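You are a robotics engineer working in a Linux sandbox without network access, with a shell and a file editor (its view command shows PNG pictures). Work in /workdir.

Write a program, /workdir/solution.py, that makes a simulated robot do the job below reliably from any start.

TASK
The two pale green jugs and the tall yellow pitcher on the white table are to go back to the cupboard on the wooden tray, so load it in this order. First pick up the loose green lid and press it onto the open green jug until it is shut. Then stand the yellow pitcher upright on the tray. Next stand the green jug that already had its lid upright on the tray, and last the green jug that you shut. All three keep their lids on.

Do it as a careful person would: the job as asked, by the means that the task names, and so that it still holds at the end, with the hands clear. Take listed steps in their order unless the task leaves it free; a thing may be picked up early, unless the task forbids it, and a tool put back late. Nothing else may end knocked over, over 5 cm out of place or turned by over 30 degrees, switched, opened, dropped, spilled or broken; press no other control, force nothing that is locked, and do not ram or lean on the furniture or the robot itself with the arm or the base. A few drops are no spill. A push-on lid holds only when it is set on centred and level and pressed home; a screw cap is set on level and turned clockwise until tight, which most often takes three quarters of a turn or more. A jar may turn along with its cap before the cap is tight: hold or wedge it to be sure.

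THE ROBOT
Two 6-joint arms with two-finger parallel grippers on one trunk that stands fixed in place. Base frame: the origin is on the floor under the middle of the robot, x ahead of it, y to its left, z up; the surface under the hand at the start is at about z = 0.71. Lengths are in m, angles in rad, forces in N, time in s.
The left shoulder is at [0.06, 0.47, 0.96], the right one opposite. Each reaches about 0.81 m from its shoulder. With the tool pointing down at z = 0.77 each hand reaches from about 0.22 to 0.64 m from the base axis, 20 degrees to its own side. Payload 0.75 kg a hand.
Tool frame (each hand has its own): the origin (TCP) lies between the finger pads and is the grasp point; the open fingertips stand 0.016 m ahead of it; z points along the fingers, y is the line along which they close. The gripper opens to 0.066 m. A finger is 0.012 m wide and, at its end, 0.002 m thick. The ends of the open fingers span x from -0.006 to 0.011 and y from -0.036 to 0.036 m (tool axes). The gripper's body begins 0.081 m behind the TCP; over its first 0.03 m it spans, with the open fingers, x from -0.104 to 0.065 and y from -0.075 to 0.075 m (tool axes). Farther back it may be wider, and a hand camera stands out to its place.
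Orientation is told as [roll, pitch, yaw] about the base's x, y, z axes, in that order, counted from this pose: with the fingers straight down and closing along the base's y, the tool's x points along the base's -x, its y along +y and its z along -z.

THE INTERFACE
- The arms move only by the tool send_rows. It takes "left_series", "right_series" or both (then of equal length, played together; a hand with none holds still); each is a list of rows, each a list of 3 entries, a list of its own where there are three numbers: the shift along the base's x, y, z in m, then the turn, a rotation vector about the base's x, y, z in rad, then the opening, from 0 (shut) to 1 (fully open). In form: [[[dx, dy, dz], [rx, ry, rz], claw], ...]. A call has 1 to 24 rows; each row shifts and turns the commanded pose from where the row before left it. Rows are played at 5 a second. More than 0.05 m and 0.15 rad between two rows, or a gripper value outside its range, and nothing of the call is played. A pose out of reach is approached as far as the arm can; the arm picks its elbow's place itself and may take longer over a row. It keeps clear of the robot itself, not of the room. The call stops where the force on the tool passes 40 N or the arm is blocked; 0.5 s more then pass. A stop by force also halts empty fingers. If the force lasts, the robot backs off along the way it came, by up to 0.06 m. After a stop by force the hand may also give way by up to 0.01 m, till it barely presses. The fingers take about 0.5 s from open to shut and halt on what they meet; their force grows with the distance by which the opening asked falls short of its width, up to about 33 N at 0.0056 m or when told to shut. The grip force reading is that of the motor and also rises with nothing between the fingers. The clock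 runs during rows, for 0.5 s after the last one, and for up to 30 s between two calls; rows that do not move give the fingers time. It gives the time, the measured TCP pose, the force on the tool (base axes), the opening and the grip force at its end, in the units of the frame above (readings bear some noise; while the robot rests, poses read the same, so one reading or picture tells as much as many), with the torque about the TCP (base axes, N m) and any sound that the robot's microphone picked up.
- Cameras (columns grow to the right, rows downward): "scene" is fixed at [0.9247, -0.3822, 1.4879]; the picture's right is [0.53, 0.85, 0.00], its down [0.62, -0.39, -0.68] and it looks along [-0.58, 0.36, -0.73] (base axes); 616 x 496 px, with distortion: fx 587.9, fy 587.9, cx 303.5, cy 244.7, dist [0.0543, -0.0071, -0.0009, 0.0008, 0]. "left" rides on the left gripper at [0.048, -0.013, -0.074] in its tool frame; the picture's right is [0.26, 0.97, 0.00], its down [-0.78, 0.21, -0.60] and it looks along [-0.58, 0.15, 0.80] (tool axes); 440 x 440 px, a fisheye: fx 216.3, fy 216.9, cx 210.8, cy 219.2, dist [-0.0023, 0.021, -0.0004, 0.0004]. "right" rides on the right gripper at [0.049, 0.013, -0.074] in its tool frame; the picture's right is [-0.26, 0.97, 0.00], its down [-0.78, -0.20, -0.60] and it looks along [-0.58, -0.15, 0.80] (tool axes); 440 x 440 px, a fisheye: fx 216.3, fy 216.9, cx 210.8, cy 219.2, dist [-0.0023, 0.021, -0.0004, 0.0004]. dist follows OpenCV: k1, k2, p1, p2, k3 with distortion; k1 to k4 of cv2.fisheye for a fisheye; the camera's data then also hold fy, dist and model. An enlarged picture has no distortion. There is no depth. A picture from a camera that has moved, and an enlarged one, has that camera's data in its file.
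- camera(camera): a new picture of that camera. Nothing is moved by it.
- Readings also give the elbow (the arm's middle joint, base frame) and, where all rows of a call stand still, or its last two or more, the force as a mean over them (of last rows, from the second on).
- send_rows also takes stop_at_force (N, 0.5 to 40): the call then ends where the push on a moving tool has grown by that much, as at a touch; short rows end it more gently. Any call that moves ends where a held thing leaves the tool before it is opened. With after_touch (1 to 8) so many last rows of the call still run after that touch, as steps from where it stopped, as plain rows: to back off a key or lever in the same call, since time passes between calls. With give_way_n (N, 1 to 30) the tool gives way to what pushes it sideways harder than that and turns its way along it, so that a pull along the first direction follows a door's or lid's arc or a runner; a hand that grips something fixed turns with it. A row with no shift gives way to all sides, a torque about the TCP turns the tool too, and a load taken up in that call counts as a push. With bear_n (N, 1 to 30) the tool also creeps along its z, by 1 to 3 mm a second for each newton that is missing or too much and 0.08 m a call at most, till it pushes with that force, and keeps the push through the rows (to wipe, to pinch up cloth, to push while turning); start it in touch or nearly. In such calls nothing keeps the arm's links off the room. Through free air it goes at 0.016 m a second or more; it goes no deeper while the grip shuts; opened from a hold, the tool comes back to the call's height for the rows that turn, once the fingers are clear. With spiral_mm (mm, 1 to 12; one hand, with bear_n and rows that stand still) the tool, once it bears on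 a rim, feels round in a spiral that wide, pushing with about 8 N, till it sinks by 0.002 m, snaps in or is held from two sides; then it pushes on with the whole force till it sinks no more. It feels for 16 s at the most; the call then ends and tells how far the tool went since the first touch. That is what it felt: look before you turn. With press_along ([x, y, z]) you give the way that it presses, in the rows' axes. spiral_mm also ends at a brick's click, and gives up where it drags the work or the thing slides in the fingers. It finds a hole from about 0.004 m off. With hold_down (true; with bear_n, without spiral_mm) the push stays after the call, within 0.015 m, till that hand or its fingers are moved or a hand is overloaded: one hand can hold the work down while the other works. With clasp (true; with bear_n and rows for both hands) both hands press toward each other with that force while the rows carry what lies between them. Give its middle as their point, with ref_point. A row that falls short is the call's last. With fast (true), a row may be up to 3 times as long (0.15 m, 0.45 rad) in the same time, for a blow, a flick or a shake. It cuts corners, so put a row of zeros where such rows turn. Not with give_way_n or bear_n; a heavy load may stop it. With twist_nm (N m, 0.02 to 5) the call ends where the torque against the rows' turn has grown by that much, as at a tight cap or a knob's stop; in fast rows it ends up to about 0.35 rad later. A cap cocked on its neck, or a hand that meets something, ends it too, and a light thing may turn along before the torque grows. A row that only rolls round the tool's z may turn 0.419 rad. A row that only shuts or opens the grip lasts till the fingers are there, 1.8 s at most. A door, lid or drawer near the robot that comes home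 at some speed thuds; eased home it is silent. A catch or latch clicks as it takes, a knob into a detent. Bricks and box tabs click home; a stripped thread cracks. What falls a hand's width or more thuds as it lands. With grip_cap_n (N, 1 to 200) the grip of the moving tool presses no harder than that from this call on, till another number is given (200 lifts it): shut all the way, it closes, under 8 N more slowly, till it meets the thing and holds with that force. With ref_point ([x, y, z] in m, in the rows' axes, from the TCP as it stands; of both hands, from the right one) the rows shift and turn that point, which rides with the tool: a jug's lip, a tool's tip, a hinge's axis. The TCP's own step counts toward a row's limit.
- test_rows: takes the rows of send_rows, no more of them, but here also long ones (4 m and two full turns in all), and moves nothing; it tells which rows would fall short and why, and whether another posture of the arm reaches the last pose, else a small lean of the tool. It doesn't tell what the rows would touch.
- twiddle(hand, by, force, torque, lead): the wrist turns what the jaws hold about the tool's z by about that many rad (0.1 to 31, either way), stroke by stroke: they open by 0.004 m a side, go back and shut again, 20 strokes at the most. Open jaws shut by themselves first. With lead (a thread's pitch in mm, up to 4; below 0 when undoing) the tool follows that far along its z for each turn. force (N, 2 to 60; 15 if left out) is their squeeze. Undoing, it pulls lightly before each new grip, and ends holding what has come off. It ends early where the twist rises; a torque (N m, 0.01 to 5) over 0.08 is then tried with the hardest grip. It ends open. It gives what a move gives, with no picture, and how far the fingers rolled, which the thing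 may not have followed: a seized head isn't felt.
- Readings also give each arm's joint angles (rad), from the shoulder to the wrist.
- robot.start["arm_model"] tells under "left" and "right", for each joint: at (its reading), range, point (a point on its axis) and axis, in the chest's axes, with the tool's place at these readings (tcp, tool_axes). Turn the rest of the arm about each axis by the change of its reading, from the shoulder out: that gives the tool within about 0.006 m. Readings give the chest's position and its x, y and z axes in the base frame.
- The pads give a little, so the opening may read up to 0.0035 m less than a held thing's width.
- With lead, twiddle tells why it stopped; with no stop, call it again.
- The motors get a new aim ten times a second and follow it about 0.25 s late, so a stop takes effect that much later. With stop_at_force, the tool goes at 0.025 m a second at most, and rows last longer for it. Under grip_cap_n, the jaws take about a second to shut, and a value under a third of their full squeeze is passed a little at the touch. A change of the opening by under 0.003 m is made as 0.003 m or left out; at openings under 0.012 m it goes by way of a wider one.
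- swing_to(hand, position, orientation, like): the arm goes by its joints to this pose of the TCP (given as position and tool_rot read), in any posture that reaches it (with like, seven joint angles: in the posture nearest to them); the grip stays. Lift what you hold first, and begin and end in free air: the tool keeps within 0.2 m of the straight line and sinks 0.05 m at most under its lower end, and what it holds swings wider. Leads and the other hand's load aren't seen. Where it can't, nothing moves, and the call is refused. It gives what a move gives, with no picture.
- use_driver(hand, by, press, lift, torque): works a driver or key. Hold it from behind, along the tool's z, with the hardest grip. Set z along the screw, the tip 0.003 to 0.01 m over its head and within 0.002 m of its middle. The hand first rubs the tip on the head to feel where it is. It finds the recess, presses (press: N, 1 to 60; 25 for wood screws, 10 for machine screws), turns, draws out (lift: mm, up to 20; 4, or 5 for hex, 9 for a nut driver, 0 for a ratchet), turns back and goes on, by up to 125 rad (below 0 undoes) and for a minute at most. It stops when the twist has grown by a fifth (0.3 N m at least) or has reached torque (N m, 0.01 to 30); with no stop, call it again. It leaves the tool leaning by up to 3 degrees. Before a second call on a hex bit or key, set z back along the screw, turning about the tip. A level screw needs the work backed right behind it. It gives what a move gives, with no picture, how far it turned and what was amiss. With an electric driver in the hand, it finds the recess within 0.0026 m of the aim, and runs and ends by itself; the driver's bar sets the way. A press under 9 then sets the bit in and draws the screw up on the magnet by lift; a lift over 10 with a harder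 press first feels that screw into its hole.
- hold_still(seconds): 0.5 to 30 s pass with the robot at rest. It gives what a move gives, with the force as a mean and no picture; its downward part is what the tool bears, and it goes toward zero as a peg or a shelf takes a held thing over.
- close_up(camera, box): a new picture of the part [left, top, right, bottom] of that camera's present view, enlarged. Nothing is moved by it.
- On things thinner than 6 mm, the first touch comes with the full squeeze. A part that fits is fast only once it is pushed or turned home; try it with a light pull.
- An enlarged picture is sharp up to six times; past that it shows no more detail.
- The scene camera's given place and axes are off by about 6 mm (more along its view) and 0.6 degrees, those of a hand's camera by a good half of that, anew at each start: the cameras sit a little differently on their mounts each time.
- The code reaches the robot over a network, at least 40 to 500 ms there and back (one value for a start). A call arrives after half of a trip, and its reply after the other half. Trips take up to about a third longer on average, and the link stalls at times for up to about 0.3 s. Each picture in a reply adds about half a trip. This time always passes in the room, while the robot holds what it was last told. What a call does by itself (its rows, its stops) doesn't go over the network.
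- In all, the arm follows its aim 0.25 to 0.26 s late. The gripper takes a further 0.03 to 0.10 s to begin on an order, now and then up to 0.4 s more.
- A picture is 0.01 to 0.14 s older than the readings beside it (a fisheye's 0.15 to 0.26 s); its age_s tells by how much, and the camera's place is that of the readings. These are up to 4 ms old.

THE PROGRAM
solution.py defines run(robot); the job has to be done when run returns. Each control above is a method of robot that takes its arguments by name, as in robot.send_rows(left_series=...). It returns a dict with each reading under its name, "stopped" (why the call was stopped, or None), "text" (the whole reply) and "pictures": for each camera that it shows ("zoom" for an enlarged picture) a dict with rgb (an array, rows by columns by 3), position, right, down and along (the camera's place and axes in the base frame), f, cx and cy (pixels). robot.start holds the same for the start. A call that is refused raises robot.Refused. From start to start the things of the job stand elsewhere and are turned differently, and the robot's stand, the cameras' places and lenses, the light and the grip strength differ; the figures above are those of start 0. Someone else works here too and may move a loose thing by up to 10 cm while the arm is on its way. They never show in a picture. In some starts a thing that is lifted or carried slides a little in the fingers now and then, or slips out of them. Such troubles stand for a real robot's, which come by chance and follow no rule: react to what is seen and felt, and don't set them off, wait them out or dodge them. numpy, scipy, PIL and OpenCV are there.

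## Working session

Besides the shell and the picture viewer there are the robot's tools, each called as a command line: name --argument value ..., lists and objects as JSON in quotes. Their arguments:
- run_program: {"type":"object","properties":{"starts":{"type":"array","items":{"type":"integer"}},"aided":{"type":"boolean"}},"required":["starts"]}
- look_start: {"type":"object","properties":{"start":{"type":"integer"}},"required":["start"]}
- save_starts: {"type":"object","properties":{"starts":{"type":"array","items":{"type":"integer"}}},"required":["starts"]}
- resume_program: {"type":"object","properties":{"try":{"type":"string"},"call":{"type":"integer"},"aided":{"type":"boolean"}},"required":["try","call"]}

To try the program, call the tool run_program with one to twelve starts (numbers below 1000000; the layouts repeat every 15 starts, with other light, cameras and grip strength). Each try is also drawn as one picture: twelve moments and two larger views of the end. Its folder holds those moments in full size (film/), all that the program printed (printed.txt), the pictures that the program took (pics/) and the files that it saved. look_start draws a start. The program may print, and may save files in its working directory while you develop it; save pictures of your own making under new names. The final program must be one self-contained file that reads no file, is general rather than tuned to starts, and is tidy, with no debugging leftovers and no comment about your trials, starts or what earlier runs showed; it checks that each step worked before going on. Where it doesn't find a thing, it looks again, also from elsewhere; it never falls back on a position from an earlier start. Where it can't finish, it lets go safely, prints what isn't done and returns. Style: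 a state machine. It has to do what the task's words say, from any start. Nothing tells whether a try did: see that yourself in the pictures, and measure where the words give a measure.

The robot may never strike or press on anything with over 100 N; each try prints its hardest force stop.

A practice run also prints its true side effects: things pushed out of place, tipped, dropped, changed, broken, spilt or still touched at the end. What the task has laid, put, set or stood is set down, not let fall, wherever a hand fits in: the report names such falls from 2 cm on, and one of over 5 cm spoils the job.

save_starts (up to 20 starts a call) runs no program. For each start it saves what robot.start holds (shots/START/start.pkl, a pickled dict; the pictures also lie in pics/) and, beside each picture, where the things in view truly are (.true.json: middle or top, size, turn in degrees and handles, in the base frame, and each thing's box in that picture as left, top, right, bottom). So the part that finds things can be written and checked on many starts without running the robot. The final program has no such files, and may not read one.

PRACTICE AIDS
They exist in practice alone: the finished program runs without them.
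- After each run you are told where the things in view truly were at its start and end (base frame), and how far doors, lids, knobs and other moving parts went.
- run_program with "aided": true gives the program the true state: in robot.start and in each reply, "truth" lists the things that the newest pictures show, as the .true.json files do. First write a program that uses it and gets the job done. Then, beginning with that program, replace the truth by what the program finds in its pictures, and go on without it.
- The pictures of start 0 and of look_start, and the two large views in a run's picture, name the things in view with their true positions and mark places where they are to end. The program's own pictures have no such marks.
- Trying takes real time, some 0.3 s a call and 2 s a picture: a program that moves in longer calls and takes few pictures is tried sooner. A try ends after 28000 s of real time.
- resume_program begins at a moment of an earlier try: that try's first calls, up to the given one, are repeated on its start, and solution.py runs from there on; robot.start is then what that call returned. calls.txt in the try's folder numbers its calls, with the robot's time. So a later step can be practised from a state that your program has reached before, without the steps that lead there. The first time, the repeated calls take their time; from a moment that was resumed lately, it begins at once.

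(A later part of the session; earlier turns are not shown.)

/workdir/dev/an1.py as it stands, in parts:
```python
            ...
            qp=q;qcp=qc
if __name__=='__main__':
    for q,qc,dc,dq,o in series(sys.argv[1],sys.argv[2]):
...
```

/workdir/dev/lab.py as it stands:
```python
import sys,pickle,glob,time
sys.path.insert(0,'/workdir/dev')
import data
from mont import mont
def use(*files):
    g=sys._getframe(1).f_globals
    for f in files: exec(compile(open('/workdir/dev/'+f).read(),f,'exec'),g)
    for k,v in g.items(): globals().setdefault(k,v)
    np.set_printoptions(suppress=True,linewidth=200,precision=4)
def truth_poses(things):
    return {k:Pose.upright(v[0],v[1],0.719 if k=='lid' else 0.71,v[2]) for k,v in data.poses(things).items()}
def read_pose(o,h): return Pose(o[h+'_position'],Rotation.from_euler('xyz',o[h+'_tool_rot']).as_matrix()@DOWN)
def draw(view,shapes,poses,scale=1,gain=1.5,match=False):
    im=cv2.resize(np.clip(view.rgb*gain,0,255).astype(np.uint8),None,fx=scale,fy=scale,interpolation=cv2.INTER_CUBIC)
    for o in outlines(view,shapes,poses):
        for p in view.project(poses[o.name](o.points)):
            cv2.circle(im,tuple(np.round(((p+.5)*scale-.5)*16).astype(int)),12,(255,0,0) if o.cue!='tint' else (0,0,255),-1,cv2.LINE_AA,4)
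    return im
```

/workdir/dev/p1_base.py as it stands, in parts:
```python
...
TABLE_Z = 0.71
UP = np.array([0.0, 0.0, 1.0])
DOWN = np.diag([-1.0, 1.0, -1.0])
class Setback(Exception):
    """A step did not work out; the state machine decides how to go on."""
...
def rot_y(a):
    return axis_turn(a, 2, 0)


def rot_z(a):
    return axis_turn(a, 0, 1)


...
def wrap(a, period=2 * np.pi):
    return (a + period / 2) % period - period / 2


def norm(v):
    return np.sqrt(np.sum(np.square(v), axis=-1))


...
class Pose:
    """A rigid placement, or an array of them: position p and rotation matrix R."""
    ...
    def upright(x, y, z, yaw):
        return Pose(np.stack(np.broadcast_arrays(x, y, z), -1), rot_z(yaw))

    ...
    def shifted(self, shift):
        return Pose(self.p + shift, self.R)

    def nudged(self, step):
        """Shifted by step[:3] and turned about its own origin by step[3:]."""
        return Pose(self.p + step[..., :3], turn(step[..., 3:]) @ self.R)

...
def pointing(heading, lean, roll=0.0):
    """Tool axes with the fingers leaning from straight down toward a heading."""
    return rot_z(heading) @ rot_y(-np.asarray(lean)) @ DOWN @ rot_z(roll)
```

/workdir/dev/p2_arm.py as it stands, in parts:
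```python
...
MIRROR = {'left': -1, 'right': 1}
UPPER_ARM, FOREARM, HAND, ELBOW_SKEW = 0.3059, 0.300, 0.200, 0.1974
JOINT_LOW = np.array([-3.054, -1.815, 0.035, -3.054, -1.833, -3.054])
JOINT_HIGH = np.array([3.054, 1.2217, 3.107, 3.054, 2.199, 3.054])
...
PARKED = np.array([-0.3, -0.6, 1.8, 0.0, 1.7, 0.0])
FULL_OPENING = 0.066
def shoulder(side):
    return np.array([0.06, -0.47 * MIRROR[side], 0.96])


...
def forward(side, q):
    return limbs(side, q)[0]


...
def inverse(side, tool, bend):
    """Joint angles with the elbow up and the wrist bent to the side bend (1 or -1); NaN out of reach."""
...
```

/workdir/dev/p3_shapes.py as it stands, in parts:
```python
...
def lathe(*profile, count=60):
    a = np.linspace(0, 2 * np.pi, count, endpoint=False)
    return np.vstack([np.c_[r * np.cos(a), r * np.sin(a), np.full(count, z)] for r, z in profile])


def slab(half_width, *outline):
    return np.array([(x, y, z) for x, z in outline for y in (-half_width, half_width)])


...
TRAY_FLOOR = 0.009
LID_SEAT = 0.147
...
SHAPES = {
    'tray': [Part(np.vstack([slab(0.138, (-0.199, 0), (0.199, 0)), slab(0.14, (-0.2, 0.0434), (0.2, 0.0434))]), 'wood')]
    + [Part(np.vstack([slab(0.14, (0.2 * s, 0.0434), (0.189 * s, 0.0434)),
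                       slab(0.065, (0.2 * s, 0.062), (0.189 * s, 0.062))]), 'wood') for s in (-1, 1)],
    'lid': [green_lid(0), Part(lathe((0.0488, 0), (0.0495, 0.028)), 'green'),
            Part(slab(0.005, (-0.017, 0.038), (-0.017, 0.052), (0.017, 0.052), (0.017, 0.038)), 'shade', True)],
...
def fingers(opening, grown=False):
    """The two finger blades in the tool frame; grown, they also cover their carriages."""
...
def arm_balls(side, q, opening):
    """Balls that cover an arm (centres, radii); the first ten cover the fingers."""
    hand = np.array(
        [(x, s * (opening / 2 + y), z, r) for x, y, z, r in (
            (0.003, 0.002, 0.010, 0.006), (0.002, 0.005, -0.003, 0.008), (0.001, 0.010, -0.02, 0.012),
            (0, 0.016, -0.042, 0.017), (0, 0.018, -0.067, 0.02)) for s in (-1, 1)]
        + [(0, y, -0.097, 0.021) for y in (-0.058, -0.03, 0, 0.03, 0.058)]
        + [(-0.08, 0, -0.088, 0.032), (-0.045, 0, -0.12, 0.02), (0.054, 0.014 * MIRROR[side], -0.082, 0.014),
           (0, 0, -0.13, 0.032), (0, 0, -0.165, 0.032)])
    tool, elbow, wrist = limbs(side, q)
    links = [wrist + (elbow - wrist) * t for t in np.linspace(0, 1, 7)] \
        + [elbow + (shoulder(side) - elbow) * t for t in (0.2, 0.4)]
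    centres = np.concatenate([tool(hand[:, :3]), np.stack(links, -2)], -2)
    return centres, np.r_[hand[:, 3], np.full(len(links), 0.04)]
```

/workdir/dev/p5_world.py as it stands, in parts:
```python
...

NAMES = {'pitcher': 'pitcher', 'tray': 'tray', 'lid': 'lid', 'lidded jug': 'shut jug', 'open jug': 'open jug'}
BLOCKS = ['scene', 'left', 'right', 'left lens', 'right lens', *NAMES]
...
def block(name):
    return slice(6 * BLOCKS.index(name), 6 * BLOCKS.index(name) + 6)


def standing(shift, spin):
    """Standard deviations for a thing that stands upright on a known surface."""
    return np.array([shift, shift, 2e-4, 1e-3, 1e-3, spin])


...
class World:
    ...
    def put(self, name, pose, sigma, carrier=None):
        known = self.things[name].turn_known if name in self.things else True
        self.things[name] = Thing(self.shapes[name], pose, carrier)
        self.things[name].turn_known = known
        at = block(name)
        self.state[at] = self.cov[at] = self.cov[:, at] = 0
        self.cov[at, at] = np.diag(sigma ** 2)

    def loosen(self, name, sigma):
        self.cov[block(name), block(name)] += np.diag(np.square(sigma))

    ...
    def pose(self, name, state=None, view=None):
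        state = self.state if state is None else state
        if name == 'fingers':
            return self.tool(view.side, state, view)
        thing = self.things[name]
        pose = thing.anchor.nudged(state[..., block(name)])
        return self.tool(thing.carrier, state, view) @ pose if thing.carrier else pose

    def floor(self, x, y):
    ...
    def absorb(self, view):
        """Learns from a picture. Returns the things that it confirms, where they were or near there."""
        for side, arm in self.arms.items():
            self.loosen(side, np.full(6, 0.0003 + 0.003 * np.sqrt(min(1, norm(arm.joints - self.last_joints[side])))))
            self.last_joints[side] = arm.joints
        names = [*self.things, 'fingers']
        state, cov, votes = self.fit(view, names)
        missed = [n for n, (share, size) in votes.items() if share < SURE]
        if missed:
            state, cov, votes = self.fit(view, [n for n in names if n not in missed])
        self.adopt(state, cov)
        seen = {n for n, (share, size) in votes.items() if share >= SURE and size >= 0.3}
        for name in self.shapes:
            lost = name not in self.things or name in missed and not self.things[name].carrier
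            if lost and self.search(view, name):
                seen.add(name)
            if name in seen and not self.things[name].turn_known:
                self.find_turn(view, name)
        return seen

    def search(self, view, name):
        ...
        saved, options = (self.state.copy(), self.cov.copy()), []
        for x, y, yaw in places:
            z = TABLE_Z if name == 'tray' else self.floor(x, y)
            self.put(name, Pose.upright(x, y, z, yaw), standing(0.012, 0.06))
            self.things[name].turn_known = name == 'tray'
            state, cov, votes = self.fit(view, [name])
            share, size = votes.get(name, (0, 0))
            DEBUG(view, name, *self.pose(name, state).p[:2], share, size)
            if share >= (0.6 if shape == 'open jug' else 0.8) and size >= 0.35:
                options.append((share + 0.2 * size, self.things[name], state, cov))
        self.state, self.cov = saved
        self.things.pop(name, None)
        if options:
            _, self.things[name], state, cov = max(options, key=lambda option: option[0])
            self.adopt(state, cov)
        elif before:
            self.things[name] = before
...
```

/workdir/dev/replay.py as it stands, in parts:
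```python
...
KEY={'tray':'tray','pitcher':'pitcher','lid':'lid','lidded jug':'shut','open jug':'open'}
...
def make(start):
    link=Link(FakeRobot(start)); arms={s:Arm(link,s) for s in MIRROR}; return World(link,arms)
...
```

View /workdir/tmp/b.png

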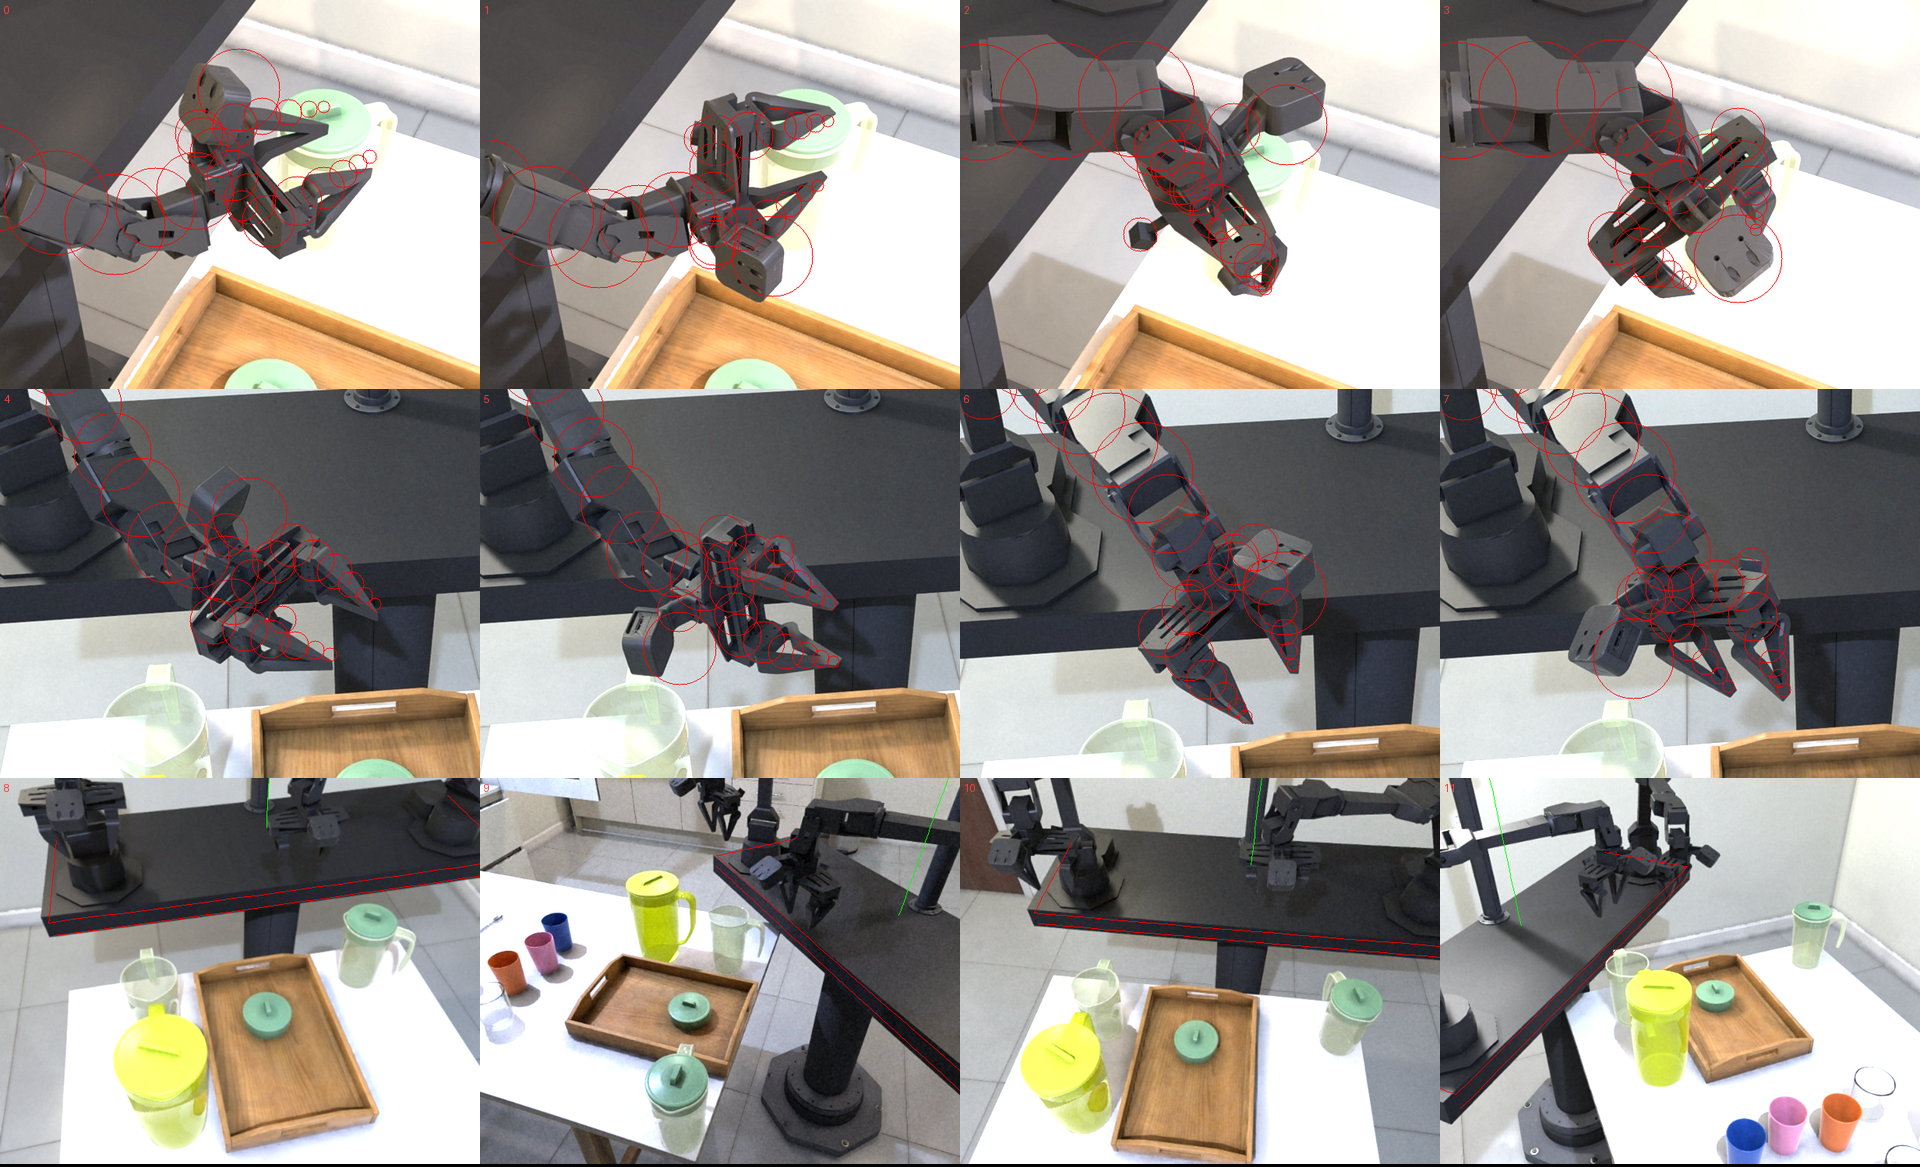

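```bash
cd /workdir; python3 - <<'E'
s=open('dev/p3_shapes.py').read()
s=s.replace("""        + [(0, y, -0.097, 0.021) for y in (-0.058, -0.03, 0, 0.03, 0.058)]
        + [(-0.08, 0, -0.088, 0.032), (-0.045, 0, -0.12, 0.02),""","""        + [(x, y, -0.098, 0.02) for y in (-0.059, -0.03, 0, 0.03, 0.059) for x in (-0.008, 0.008)]
        + [(-0.085, 0, -0.105, 0.034), (-0.045, 0, -0.12, 0.02),""")
s=s.replace('"""Balls that cover an arm (centres, radii); the first ten cover the fingers."""','"""Balls that cover an arm (centres, radii): the hand first, then nine from the wrist back."""')
open('dev/p3_shapes.py','w').write(s)
s=open('dev/p5_world.py').read()
s=s.replace("""        thing = self.things[name]
        pose = thing.anchor.nudged(state[..., block(name)])
        return self.tool(thing.carrier, state, view) @ pose if thing.carrier else pose
""","""        thing, error = self.things[name], state[..., block(name)]
        if thing.carrier:
            return self.tool(thing.carrier, state, view) @ Pose().nudged(error) @ thing.anchor
        return thing.anchor.nudged(error)

    def grip(self, name):
        \"\"\"The pose of a carried thing in the tool frame.\"\"\"
        return Pose().nudged(self.state[block(name)]) @ self.things[name].anchor
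""")
s=s.replace("if share >= (0.6 if shape == 'open jug' else 0.8) and size >= 0.35:","if share >= (0.8 if SHAPES[shape][0].cue == 'green' else 0.6) and size >= 0.4:")
s=s.replace("""        names = [*self.things, 'fingers']
""","""        self.loosen('scene', np.full(6, 3e-4))
        for name, thing in self.things.items():
            self.loosen(name, np.array([0.001] * 3 + [0.01] * 3) if thing.carrier else standing(3e-4, 0.005) * [1, 1, 0, 0, 0, 1])
        names = [*self.things, 'fingers']
""")
open('dev/p5_world.py','w').write(s)
E
cat > dev/p6_plan.py <<'E'

# ---------------------------------------------------------------- planning
# Obstacles are upright solids: a rectangle rounded off by a radius that changes with height.
# Rows: x, y, half length, half width, radius below, radius above, bottom, top. A handle comes last.

JUG_SOLIDS = [(0, 0, 0, 0, 0.041, 0.054, 0, 0.184), (0, 0, 0, 0, 0.018, 0.018, 0.18, 0.2),
              (-0.05, 0, 0, 0, 0.002, 0.01, 0.15, 0.174), (0.074, 0, 0.024, 0.011, 0, 0, 0.057, 0.169)]
SOLIDS = {
    'tray': [(0, s * 0.132, 0.2, 0.008, 0, 0, 0, 0.045) for s in (-1, 1)]
    + [(s * 0.192, 0, 0.008, 0.14, 0, 0, 0, 0.062) for s in (-1, 1)],
    'lid': [(0, 0, 0, 0, 0.052, 0.052, 0, 0.038), (0, 0, 0, 0, 0.018, 0.018, 0, 0.052)],
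    'open jug': JUG_SOLIDS[:1] + JUG_SOLIDS[2:],
    'shut jug': JUG_SOLIDS,
    'pitcher': [(0, 0, 0, 0, 0.055, 0.069, 0, 0.242), (0, 0, 0, 0, 0.032, 0.032, 0.24, 0.256),
                (-0.065, 0, 0, 0, 0.002, 0.013, 0.19, 0.233), (0.09, 0, 0.029, 0.011, 0, 0, 0.05, 0.224)],
}
TABLE = (0, 0, 2, 2, 0, 0, 0, TABLE_Z)
BOARD = (-0.05, 0, 0.25, 0.62, 0, 0, 0, 0.845)
MAST = (-0.15, 0, 0, 0, 0.08, 0.08, 0, 2)
HANDLE_GRIPS = {'pitcher': (0.112, 0.183, 0.05), 'shut jug': (0.093, 0.128, 0.0)}  # radius, height, slant of the bar
GRIP_OPENING = 0.034
APPROACH = 0.075


def placed_solids(rows, pose=Pose()):
    rows = np.array(rows, float)
    centres = Pose(pose.p, rot_z(pose.yaw))(rows[:, :3] * [1, 1, 0])
    return np.c_[centres[:, :2], rows[:, 2:6], rows[:, 6:] + pose.p[2], np.full(len(rows), pose.yaw)]


def gap_to(solids, points, radii):
    """The least distance between a set of balls and the solids."""
    x, y, half_x, half_y, r_low, r_high, low, high, yaw = solids.T.astype(np.float32)
    px, py, pz = np.moveaxis(points.astype(np.float32), -1, 0)[..., None]
    u = np.abs((px - x) * np.cos(yaw) + (py - y) * np.sin(yaw)) - half_x
    v = np.abs((py - y) * np.cos(yaw) - (px - x) * np.sin(yaw)) - half_y
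    across = np.sqrt(np.maximum(u, 0) ** 2 + np.maximum(v, 0) ** 2) \
        - r_low - (r_high - r_low) * np.clip((pz - low) / (high - low), 0, 1)
    above = np.maximum(low - pz, pz - high)
    distance = np.where((across > 0) & (above > 0), np.sqrt(across ** 2 + above ** 2), np.maximum(across, above))
    return (distance.min(-1) - radii).min(-1)


def skin(shape):
    """Points on the surface of a thing, in its own frame."""
    points = []
    for x, _, half_x, half_y, r_low, r_high, low, high in SOLIDS[shape]:
        levels = np.linspace(0, 1, int((high - low) / 0.06) + 2)
        if half_x:
            points.append(slab(half_y, *((x + half_x, low + (high - low) * t) for t in levels)))
        else:
            rings = [(r_low + (r_high - r_low) * t, low + (high - low) * t) for t in levels]
            points.append(lathe(*rings, count=16 if r_high > 0.04 else 2) + [x, 0, 0])
    return np.vstack(points)


def comfort(q):
    """How well a joint path (..., steps, 6) keeps off limits, full stretch and a straight wrist: 1 is best, below 0 is unfit."""
    margins = np.stack([(np.minimum(q - JOINT_LOW, JOINT_HIGH - q).min(-1) - 0.06) / 0.2,
                        (np.abs(q[..., 4]) - 0.25) / 0.4, (q[..., 2] - ELBOW_SKEW - 0.25) / 0.5]).min((0, -1))
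    smooth = np.abs(np.diff(q, axis=-2)).max((-1, -2), initial=0) < 0.7
    return np.where(smooth & np.isfinite(margins), np.minimum(margins, 1), -1)


def roominess(gap):
    """The worth of a clearance; too little is unfit."""
    return np.where(gap > 0.005, -(np.maximum(0.03 - gap, 0) / 0.015) ** 2, -np.inf)


def best_of(hopes, loss):
    """The index and value of the best hope after its loss (0 or less), which is costly and so worked out lazily."""
    order = np.argsort(-hopes)
    best = None, -np.inf
    for first in range(0, min(len(order), 1600), 40):
        batch = order[first:first + 40]
        batch = batch[hopes[batch] > best[1] + 0.2]
        if not len(batch):
            break
        values = hopes[batch] + loss(batch)
        if values.max() > best[1]:
            best = batch[np.argmax(values)], values.max()
    return best


def backed_off(tool, distance):
    return tool.shifted(-tool.R[..., 2] * np.asarray(distance)[..., None])


class Grasp:
    """A way to take a thing: the arm, its wrist's bend, and the tool's pose in the thing's frame."""

    def __init__(self, side, bend, hold, value):
        self.side, self.bend, self.hold, self.value = side, bend, hold, value


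class Planner:
    def __init__(self, world):
        self.world = world
        self.random = np.random.default_rng(0)

    def obstacles(self, side, skip=(), no_handle=None):
        other = shoulder('left' if side == 'right' else 'right')
        solids = [placed_solids([BOARD, MAST, (*other[:2], 0, 0, 0.25, 0.25, 0.85, 1.4),
                                 (*shoulder(side)[:2], 0, 0, 0.08, 0.08, 0, 1.0)])]
        for name, thing in self.world.things.items():
            rows = SOLIDS[thing.shape]
            if not thing.turn_known and name != 'lid':
                reach = rows[-1][0] + rows[-1][2]
                rows = rows + [(0, 0, 0, 0, reach, reach, *rows[-1][6:])]
            if name not in skip and not thing.carrier:
                solids.append(placed_solids(rows[:-1] if name == no_handle else rows, self.world.pose(name)))
        return np.vstack(solids)

    @staticmethod
    def gap(side, q, solids, opening, load=None):
        """The arm's clearance at joint angles q, with a load given as points in the tool frame."""
        centres, radii = arm_balls(side, q, opening)
        gap = gap_to(np.vstack([solids, placed_solids([TABLE])]), centres, radii)
        own = norm(centres[..., 10:-11, None, :] - centres[..., None, -7:, :]) - radii[10:-11, None] - radii[-7:]
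        gap = np.minimum(gap, own.min((-1, -2)) + 0.02)
        return gap if load is None else np.minimum(gap, gap_to(solids, forward(side, q)(load), 0.001))

    def route(self, side, start, goal, opening, load=None):
        """Joint waypoints from start to goal that keep clear of everything."""
        solids = self.obstacles(side)
        ends = np.minimum(self.gap(side, np.array([start, goal]), solids, opening, load), 0.04) - 0.004
        flips = start[4] * goal[4] < 0
        for spread in (0, 0.15, 0.3, 0.3, 0.5, 0.5, 0.8, 0.8):
            count = 120 if spread else 1
            vias = start + (goal - start) * np.sort(self.random.random((count, 2, 1)), 1) \
                + spread * (self.random.normal(size=(count, 2, 6)) * [0.7, 0.7, 0.7, 1, 1, 0.5] - [0, 0.6, 0.3, 0, 0, 0])
            if flips:  # the wrist passes through straight while the other joints rest
                vias[:, 1] = vias[:, 0]
            vias[..., 4] = np.sign([start[4], goal[4]]) * (0.3 if flips else np.maximum(np.abs(vias[..., 4]), 0.3))
            vias = np.clip(vias, JOINT_LOW + [0.1, 0.1, 0.5, 0.1, 0.1, 0.1], JOINT_HIGH - 0.1)
            corners = np.concatenate([np.broadcast_to(start, (count, 1, 6)), vias, np.broadcast_to(goal, (count, 1, 6))], 1)
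            legs = np.diff(corners, axis=1)

            def blocked(batch):
                q = corners[batch, :3, None] + legs[batch, :, None] * np.linspace(0, 1, 16)[:, None]
                need = np.minimum(np.minimum(ends[0] + 0.06 * norm(q - start), ends[1] + 0.06 * norm(q - goal)), 0.035)
                return np.where((self.gap(side, q, solids, opening, load) > need).all((1, 2)), 0, -np.inf)

            index, _ = best_of(-norm(legs * [2, 2, 1.5, 1, 1, 0.5]).sum(1), blocked)
            if index is not None:
                return corners[index, 1:]
        raise Setback(f'no clear way for the {side} arm')

    def viewpoint(self, side, point, variety=0.0):
        """Joint angles from which the hand's camera looks down on a point, or None."""
        bearing = np.arctan2(*(point - shoulder(side))[1::-1])
        swing, lean, distance = (g.ravel() for g in np.meshgrid(np.linspace(-1.2, 1.2, 7), np.linspace(0, 0.9, 7), [0.14, 0.18, 0.24]))
        R = pointing(bearing + swing, lean)
        q = inverse(side, backed_off(Pose(point - 0.025 * R[..., 0], R), distance), 1)
        ease = comfort(q[:, None])
        hopes = ease - 1.5 * lean - 0.3 * np.abs(swing) - 10 * np.abs(distance - 0.18) + variety * self.random.normal(size=len(q))
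        solids = self.obstacles(side)
        index, _ = best_of(np.where(ease > 0, hopes, -np.inf),
                           lambda batch: roominess(self.gap(side, q[batch], solids, FULL_OPENING) - 0.025))
        return None if index is None else q[index]

    def grasps(self, name, holds):
        """The fit ones among the holds (pose, worth), for either arm and bend, best first."""
        found = []
        for side in MIRROR:
            solids = self.obstacles(side, skip=['lid'] if name == 'lid' else [], no_handle=name)
            for bend in (1, -1):
                for hold, worth in holds:
                    tool = self.world.pose(name) @ hold
                    q = np.vstack([inverse(side, backed_off(tool, np.linspace(APPROACH, 0, 6)), bend),
                                   inverse(side, tool.shifted(np.outer([0.035, 0.07], UP)), bend)])
                    if comfort(q) > 0:
                        value = worth + comfort(q) + roominess(self.gap(side, q[:6], solids, GRIP_OPENING).min())
                        found.append(Grasp(side, bend, hold, float(value) - 0.1 * (bend < 0)))
        return sorted((g for g in found if np.isfinite(g.value)), key=lambda g: -g.value)

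    @staticmethod
    def best_grasp(grasps, sequel):
        """The grasp that does best together with what has to follow it (whose worth is 1 at most)."""
        best = None, -np.inf
        for grasp in grasps:
            if grasp.value + 1 > best[1] + 0.2:
                value = grasp.value + sequel(grasp)
                best = (grasp, value) if value > best[1] else best
        if best[0] is None:
            raise Setback('no grasp is in reach')
        return best[0]

    def lid_grasp(self):
        """A pinch on the lid's rib with which the same arm can also press the lid onto the jug."""
        holds = []
        for end in (0, np.pi):
            for skew in (0, -0.25, 0.25, -0.5, 0.5):
                for lean in np.radians([5, 15, 25, 35, 45]):
                    R = pointing(end + skew, lean)
                    holds.append((Pose([0, 0, 0.0465] - R @ [0.003, 0, 0.010], R), -2 * abs(skew) - 1.5 * abs(lean - 0.25)))
        return self.best_grasp(self.grasps('lid', holds), lambda g: self.lid_turn(g.side, g.hold.inverse())[2])

    def lid_turn(self, side, grip):
        """The yaw of the lid on the jug that suits the arm best, the wrist's bend for it, and its worth."""
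        yaw, bend = (g.ravel() for g in np.meshgrid(np.radians(np.arange(-180, 180, 10)), [1, -1]))
        lids = Pose(self.world.pose('open jug').p + np.outer([LID_SEAT, 0.19, 0.22], UP), rot_z(yaw[:, None]))
        q = inverse(side, lids @ grip.inverse(), bend[:, None])
        solids = self.obstacles(side, skip=['open jug', 'lid'])
        ease = comfort(q)
        hopes = np.where(ease > 0, ease - 0.5 * np.abs(q[:, 0, 3]) - 0.1 * np.abs(q[:, 0, 5]) - 0.3 * (bend < 0), -np.inf)
        index, value = best_of(hopes, lambda batch: roominess(self.gap(side, q[batch], solids, 0.02).min(1)))
        return (0, 1, value) if index is None else (yaw[index], bend[index], value)

    def handle_grasp(self, name, slots):
        """A grip on the handle's upright bar, one finger through the loop, with which the vessel can reach the tray."""
        radius, height, slant = HANDLE_GRIPS[self.world.things[name].shape]
        holds = [(Pose((radius, 0, height), rot_y(slant) @ pointing(way * np.pi / 2, lean)), -1.2 * abs(lean - 1.4))
                 for way in (-1, 1) for lean in np.radians([35, 50, 60, 70, 80, 90])]
        return self.best_grasp(self.grasps(name, holds), lambda g: self.carriage(
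            name, g.side, g.bend, g.hold.inverse(), self.world.pose(name), slots)[1])

    def carriage(self, name, side, bend, grip, start, slots):
        """The vessel's poses from start to a place on the tray near its slot, and their worth.

        slots holds the slot of this vessel and of those still to come."""
        tray, shape = self.world.pose('tray'), self.world.things[name].shape
        x, y, spin, height = (g.ravel() for g in np.meshgrid(
            np.linspace(-0.12, 0.12, 13), np.linspace(-0.06, 0.06, 7), np.radians(np.arange(-195, 196, 15)), [0.068, 0.088]))
        goal = tray(np.c_[x, y, np.full(len(x), TRAY_FLOOR)])
        hopes = -15 * norm((goal - slots[name])[:, :2]) - 0.25 * np.abs(spin) - 15 * (height - 0.068)
        share = np.r_[0, np.linspace(0, 1, 10), 1, 1]
        points = start.p + (goal - start.p)[:, None] * share[:, None]
        points[:, 1:-2, 2] = TABLE_Z + height[:, None]
        points[:, -2, 2] += 0.025
        poses = Pose(points, rot_z(start.yaw + spin[:, None] * share))
        tools = poses @ grip.inverse()
        q = np.concatenate([inverse(side, tools, bend),
                            inverse(side, backed_off(tools[:, -1:], np.array([0.5, 1]) * APPROACH), bend)], 1)
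        ease = comfort(q)
        solids, load = self.obstacles(side, skip=[name]), grip(skin(shape))
        later = [placed_solids(JUG_SOLIDS[:1], Pose(slot)) for other, slot in slots.items() if other != name]

        def loss(batch):
            carried = self.gap(side, q[batch, 1:-2], solids, GRIP_OPENING, load).min(1)
            value = roominess(np.minimum(carried, self.gap(side, q[batch, -2:], solids, GRIP_OPENING).min(1)))
            if later:
                value += np.maximum(roominess(gap_to(np.vstack(later), poses[batch, -1](skin(shape)), 0.01)), -5)
            return value

        index, value = best_of(np.where(ease > 0, hopes + ease, -np.inf), loss)
        return (None if index is None else poses[index]), value

    def slots(self):
        """A zigzag of three places on the tray, each on the side from which its vessel comes."""
        tray = self.world.pose('tray')
        names = ['pitcher', 'lidded jug', 'open jug']
        now = np.array([self.world.pose(name).p for name in names])
        zigzag = np.array([(0.1, -0.04, TRAY_FLOOR), (-0.01, 0.06, TRAY_FLOOR), (-0.12, -0.06, TRAY_FLOOR)])
        options = [tray(zigzag * [sx, sy, 1]) for sx in (1, -1) for sy in (1, -1)]
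        return dict(zip(names, min(options, key=lambda places: np.sum((places - now) ** 2))))
E
cat > dev/e4.py <<'E'
from replay import *
import replay
replay_g=replay.__dict__; exec(compile(open('dev/p6_plan.py').read(),'p6','exec'),replay_g); from replay import *
def world(s,shift=None):
    d,T=data.load(s); w=make(d)
    for n in NAMES:
        t=T[KEY[n]]; w.put(n,Pose.upright(t[0],t[1],0.719 if n=='lid' else 0.71,t[2]),standing(.001,.01))
    return w
def lean(g): return np.degrees(np.arccos(-g.hold.R[2,2]))
def full(w,verbose=True):
    P=Planner(w); out=[]; t=time.time(); ok=True
    try:
        g=P.lid_grasp(); y,b,v=P.lid_turn(g.side,g.hold.inverse())
        out.append('lid %s%+d lean%.0f skew%.0f v%.1f/%.1f'%(g.side[0],g.bend,lean(g),np.degrees(wrap(Pose(R=g.hold.R@DOWN).yaw,np.pi)),g.value,v))
    except Setback as e: out.append('lid FAIL'); ok=False
    w.things.pop('lid'); w.things['open jug'].shape='shut jug'; slots=P.slots()
    for n in list(slots):
        try:
            g=P.handle_grasp(n,slots); poses,v=P.carriage(n,g.side,g.bend,g.hold.inverse(),w.pose(n),slots)
            q=inverse(g.side,backed_off(w.pose(n)@g.hold,APPROACH),g.bend); vp=P.viewpoint(g.side,w.pose(n).p+[0,0,.17]); r=P.route(g.side,PARKED if vp is None else vp,q,GRIP_OPENING)
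            e=w.pose('tray').inverse()(poses.p[-1])
            out.append('%s %s%+d l%.0f v%.1f/%.1f (%.2f %.2f %.0f)%s'%(n[0],g.side[0],g.bend,lean(g),g.value,v,e[0],e[1],np.degrees(wrap(poses.yaw[-1]-poses.yaw[0])),'' if vp is not None else ' NOVIEW'))
            w.put(n,poses[-1],standing(.001,.01))
        except Setback as e: out.append(n[0]+' FAIL '+str(e)[:12]); w.things.pop(n); ok=False
        slots.pop(n)
    return ok,' | '.join(out)+' %.0fs'%(time.time()-t)
if __name__=='__main__':
    for s in range(15): print(s,full(world(s))[1])
E
export OMP_NUM_THREADS=1; python3 dev/e4.py
```

```text
0 lid r+1 lean15 skew0 v0.9/1.0 | p FAIL no grasp is  | l FAIL no grasp is  | o r-1 l80 v-1.8/-0.2 (-0.06 -0.04 0) 1s
1 lid r+1 lean15 skew0 v1.0/1.0 | p FAIL no grasp is  | l FAIL no grasp is  | o r-1 l80 v-2.0/0.3 (-0.12 -0.06 0) 0s
2 lid l+1 lean45 skew29 v-1.2/0.6 | p FAIL no grasp is  | l l-1 l80 v-1.8/-0.1 (-0.02 0.06 0) | o l+1 l80 v-2.7/-0.7 (-0.12 -0.06 0) 1s
3 lid r+1 lean15 skew0 v0.8/1.0 | p FAIL no grasp is  | l l-1 l80 v-1.8/0.5 (-0.02 0.06 0) | o r-1 l80 v-1.8/0.3 (-0.12 -0.06 0) 1s
4 lid r+1 lean15 skew0 v1.0/1.0 | p FAIL no grasp is  | l FAIL no grasp is  | o r-1 l80 v-1.8/0.3 (-0.12 -0.06 0) 0s
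5 lid r+1 lean15 skew0 v1.0/1.0 | p r+1 l70 v-2.8/-0.1 (0.10 -0.04 30) | l l-1 l80 v-1.8/0.3 (-0.02 0.06 15) | o r-1 l80 v-2.1/0.2 (-0.12 -0.06 0) 2s
6 lid r+1 lean15 skew0 v0.9/1.0 | p FAIL no grasp is  | l l-1 l80 v-1.8/0.5 (-0.02 0.06 0) | o r-1 l80 v-1.8/-0.5 (-0.06 -0.06 15) 1s
7 lid l+1 lean25 skew0 v0.7/0.5 | p FAIL no grasp is  | l l+1 l80 v-1.7/0.4 (-0.02 0.06 0) | o l+1 l80 v-1.8/0.3 (-0.12 -0.06 0) 1s
8 lid r+1 lean15 skew0 v1.0/1.0 | p FAIL no grasp is  | l FAIL no grasp is  | o r-1 l80 v-1.8/0.3 (-0.12 -0.06 0) 0s
9 lid r+1 lean15 skew0 v1.0/1.0 | p r+1 l70 v-2.7/-0.1 (0.10 -0.04 30) | l l+1 l80 v-1.7/0.0 (-0.02 0.06 45) | o r-1 l80 v-2.1/0.2 (-0.12 -0.06 0) 2s
10 lid r+1 lean15 skew0 v1.0/1.0 | p FAIL no grasp is  | l FAIL no grasp is  | o r-1 l80 v-1.8/0.3 (-0.12 -0.06 0) 0s
11 lid l+1 lean25 skew0 v0.7/0.4 | p FAIL no grasp is  | l FAIL no grasp is  | o l+1 l80 v-1.8/0.2 (-0.12 -0.06 0) 0s
12 lid r+1 lean15 skew0 v1.0/1.0 | p FAIL no grasp is  | l FAIL no grasp is  | o r-1 l80 v-1.8/0.3 (-0.12 -0.06 0) 0s
13 lid r+1 lean15 skew0 v1.0/1.0 | p FAIL no grasp is  | l l+1 l80 v-1.7/0.4 (0.00 0.06 30) | o r-1 l80 v-1.8/0.3 (-0.12 -0.06 0) 1s
14 lid r+1 lean15 skew0 v1.0/1.0 | p FAIL no grasp is  | l l+1 l80 v-1.7/-0.4 (0.04 0.06 -75) | o r-1 l80 v-1.8/-0.6 (-0.12 -0.06 15) 1s
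```

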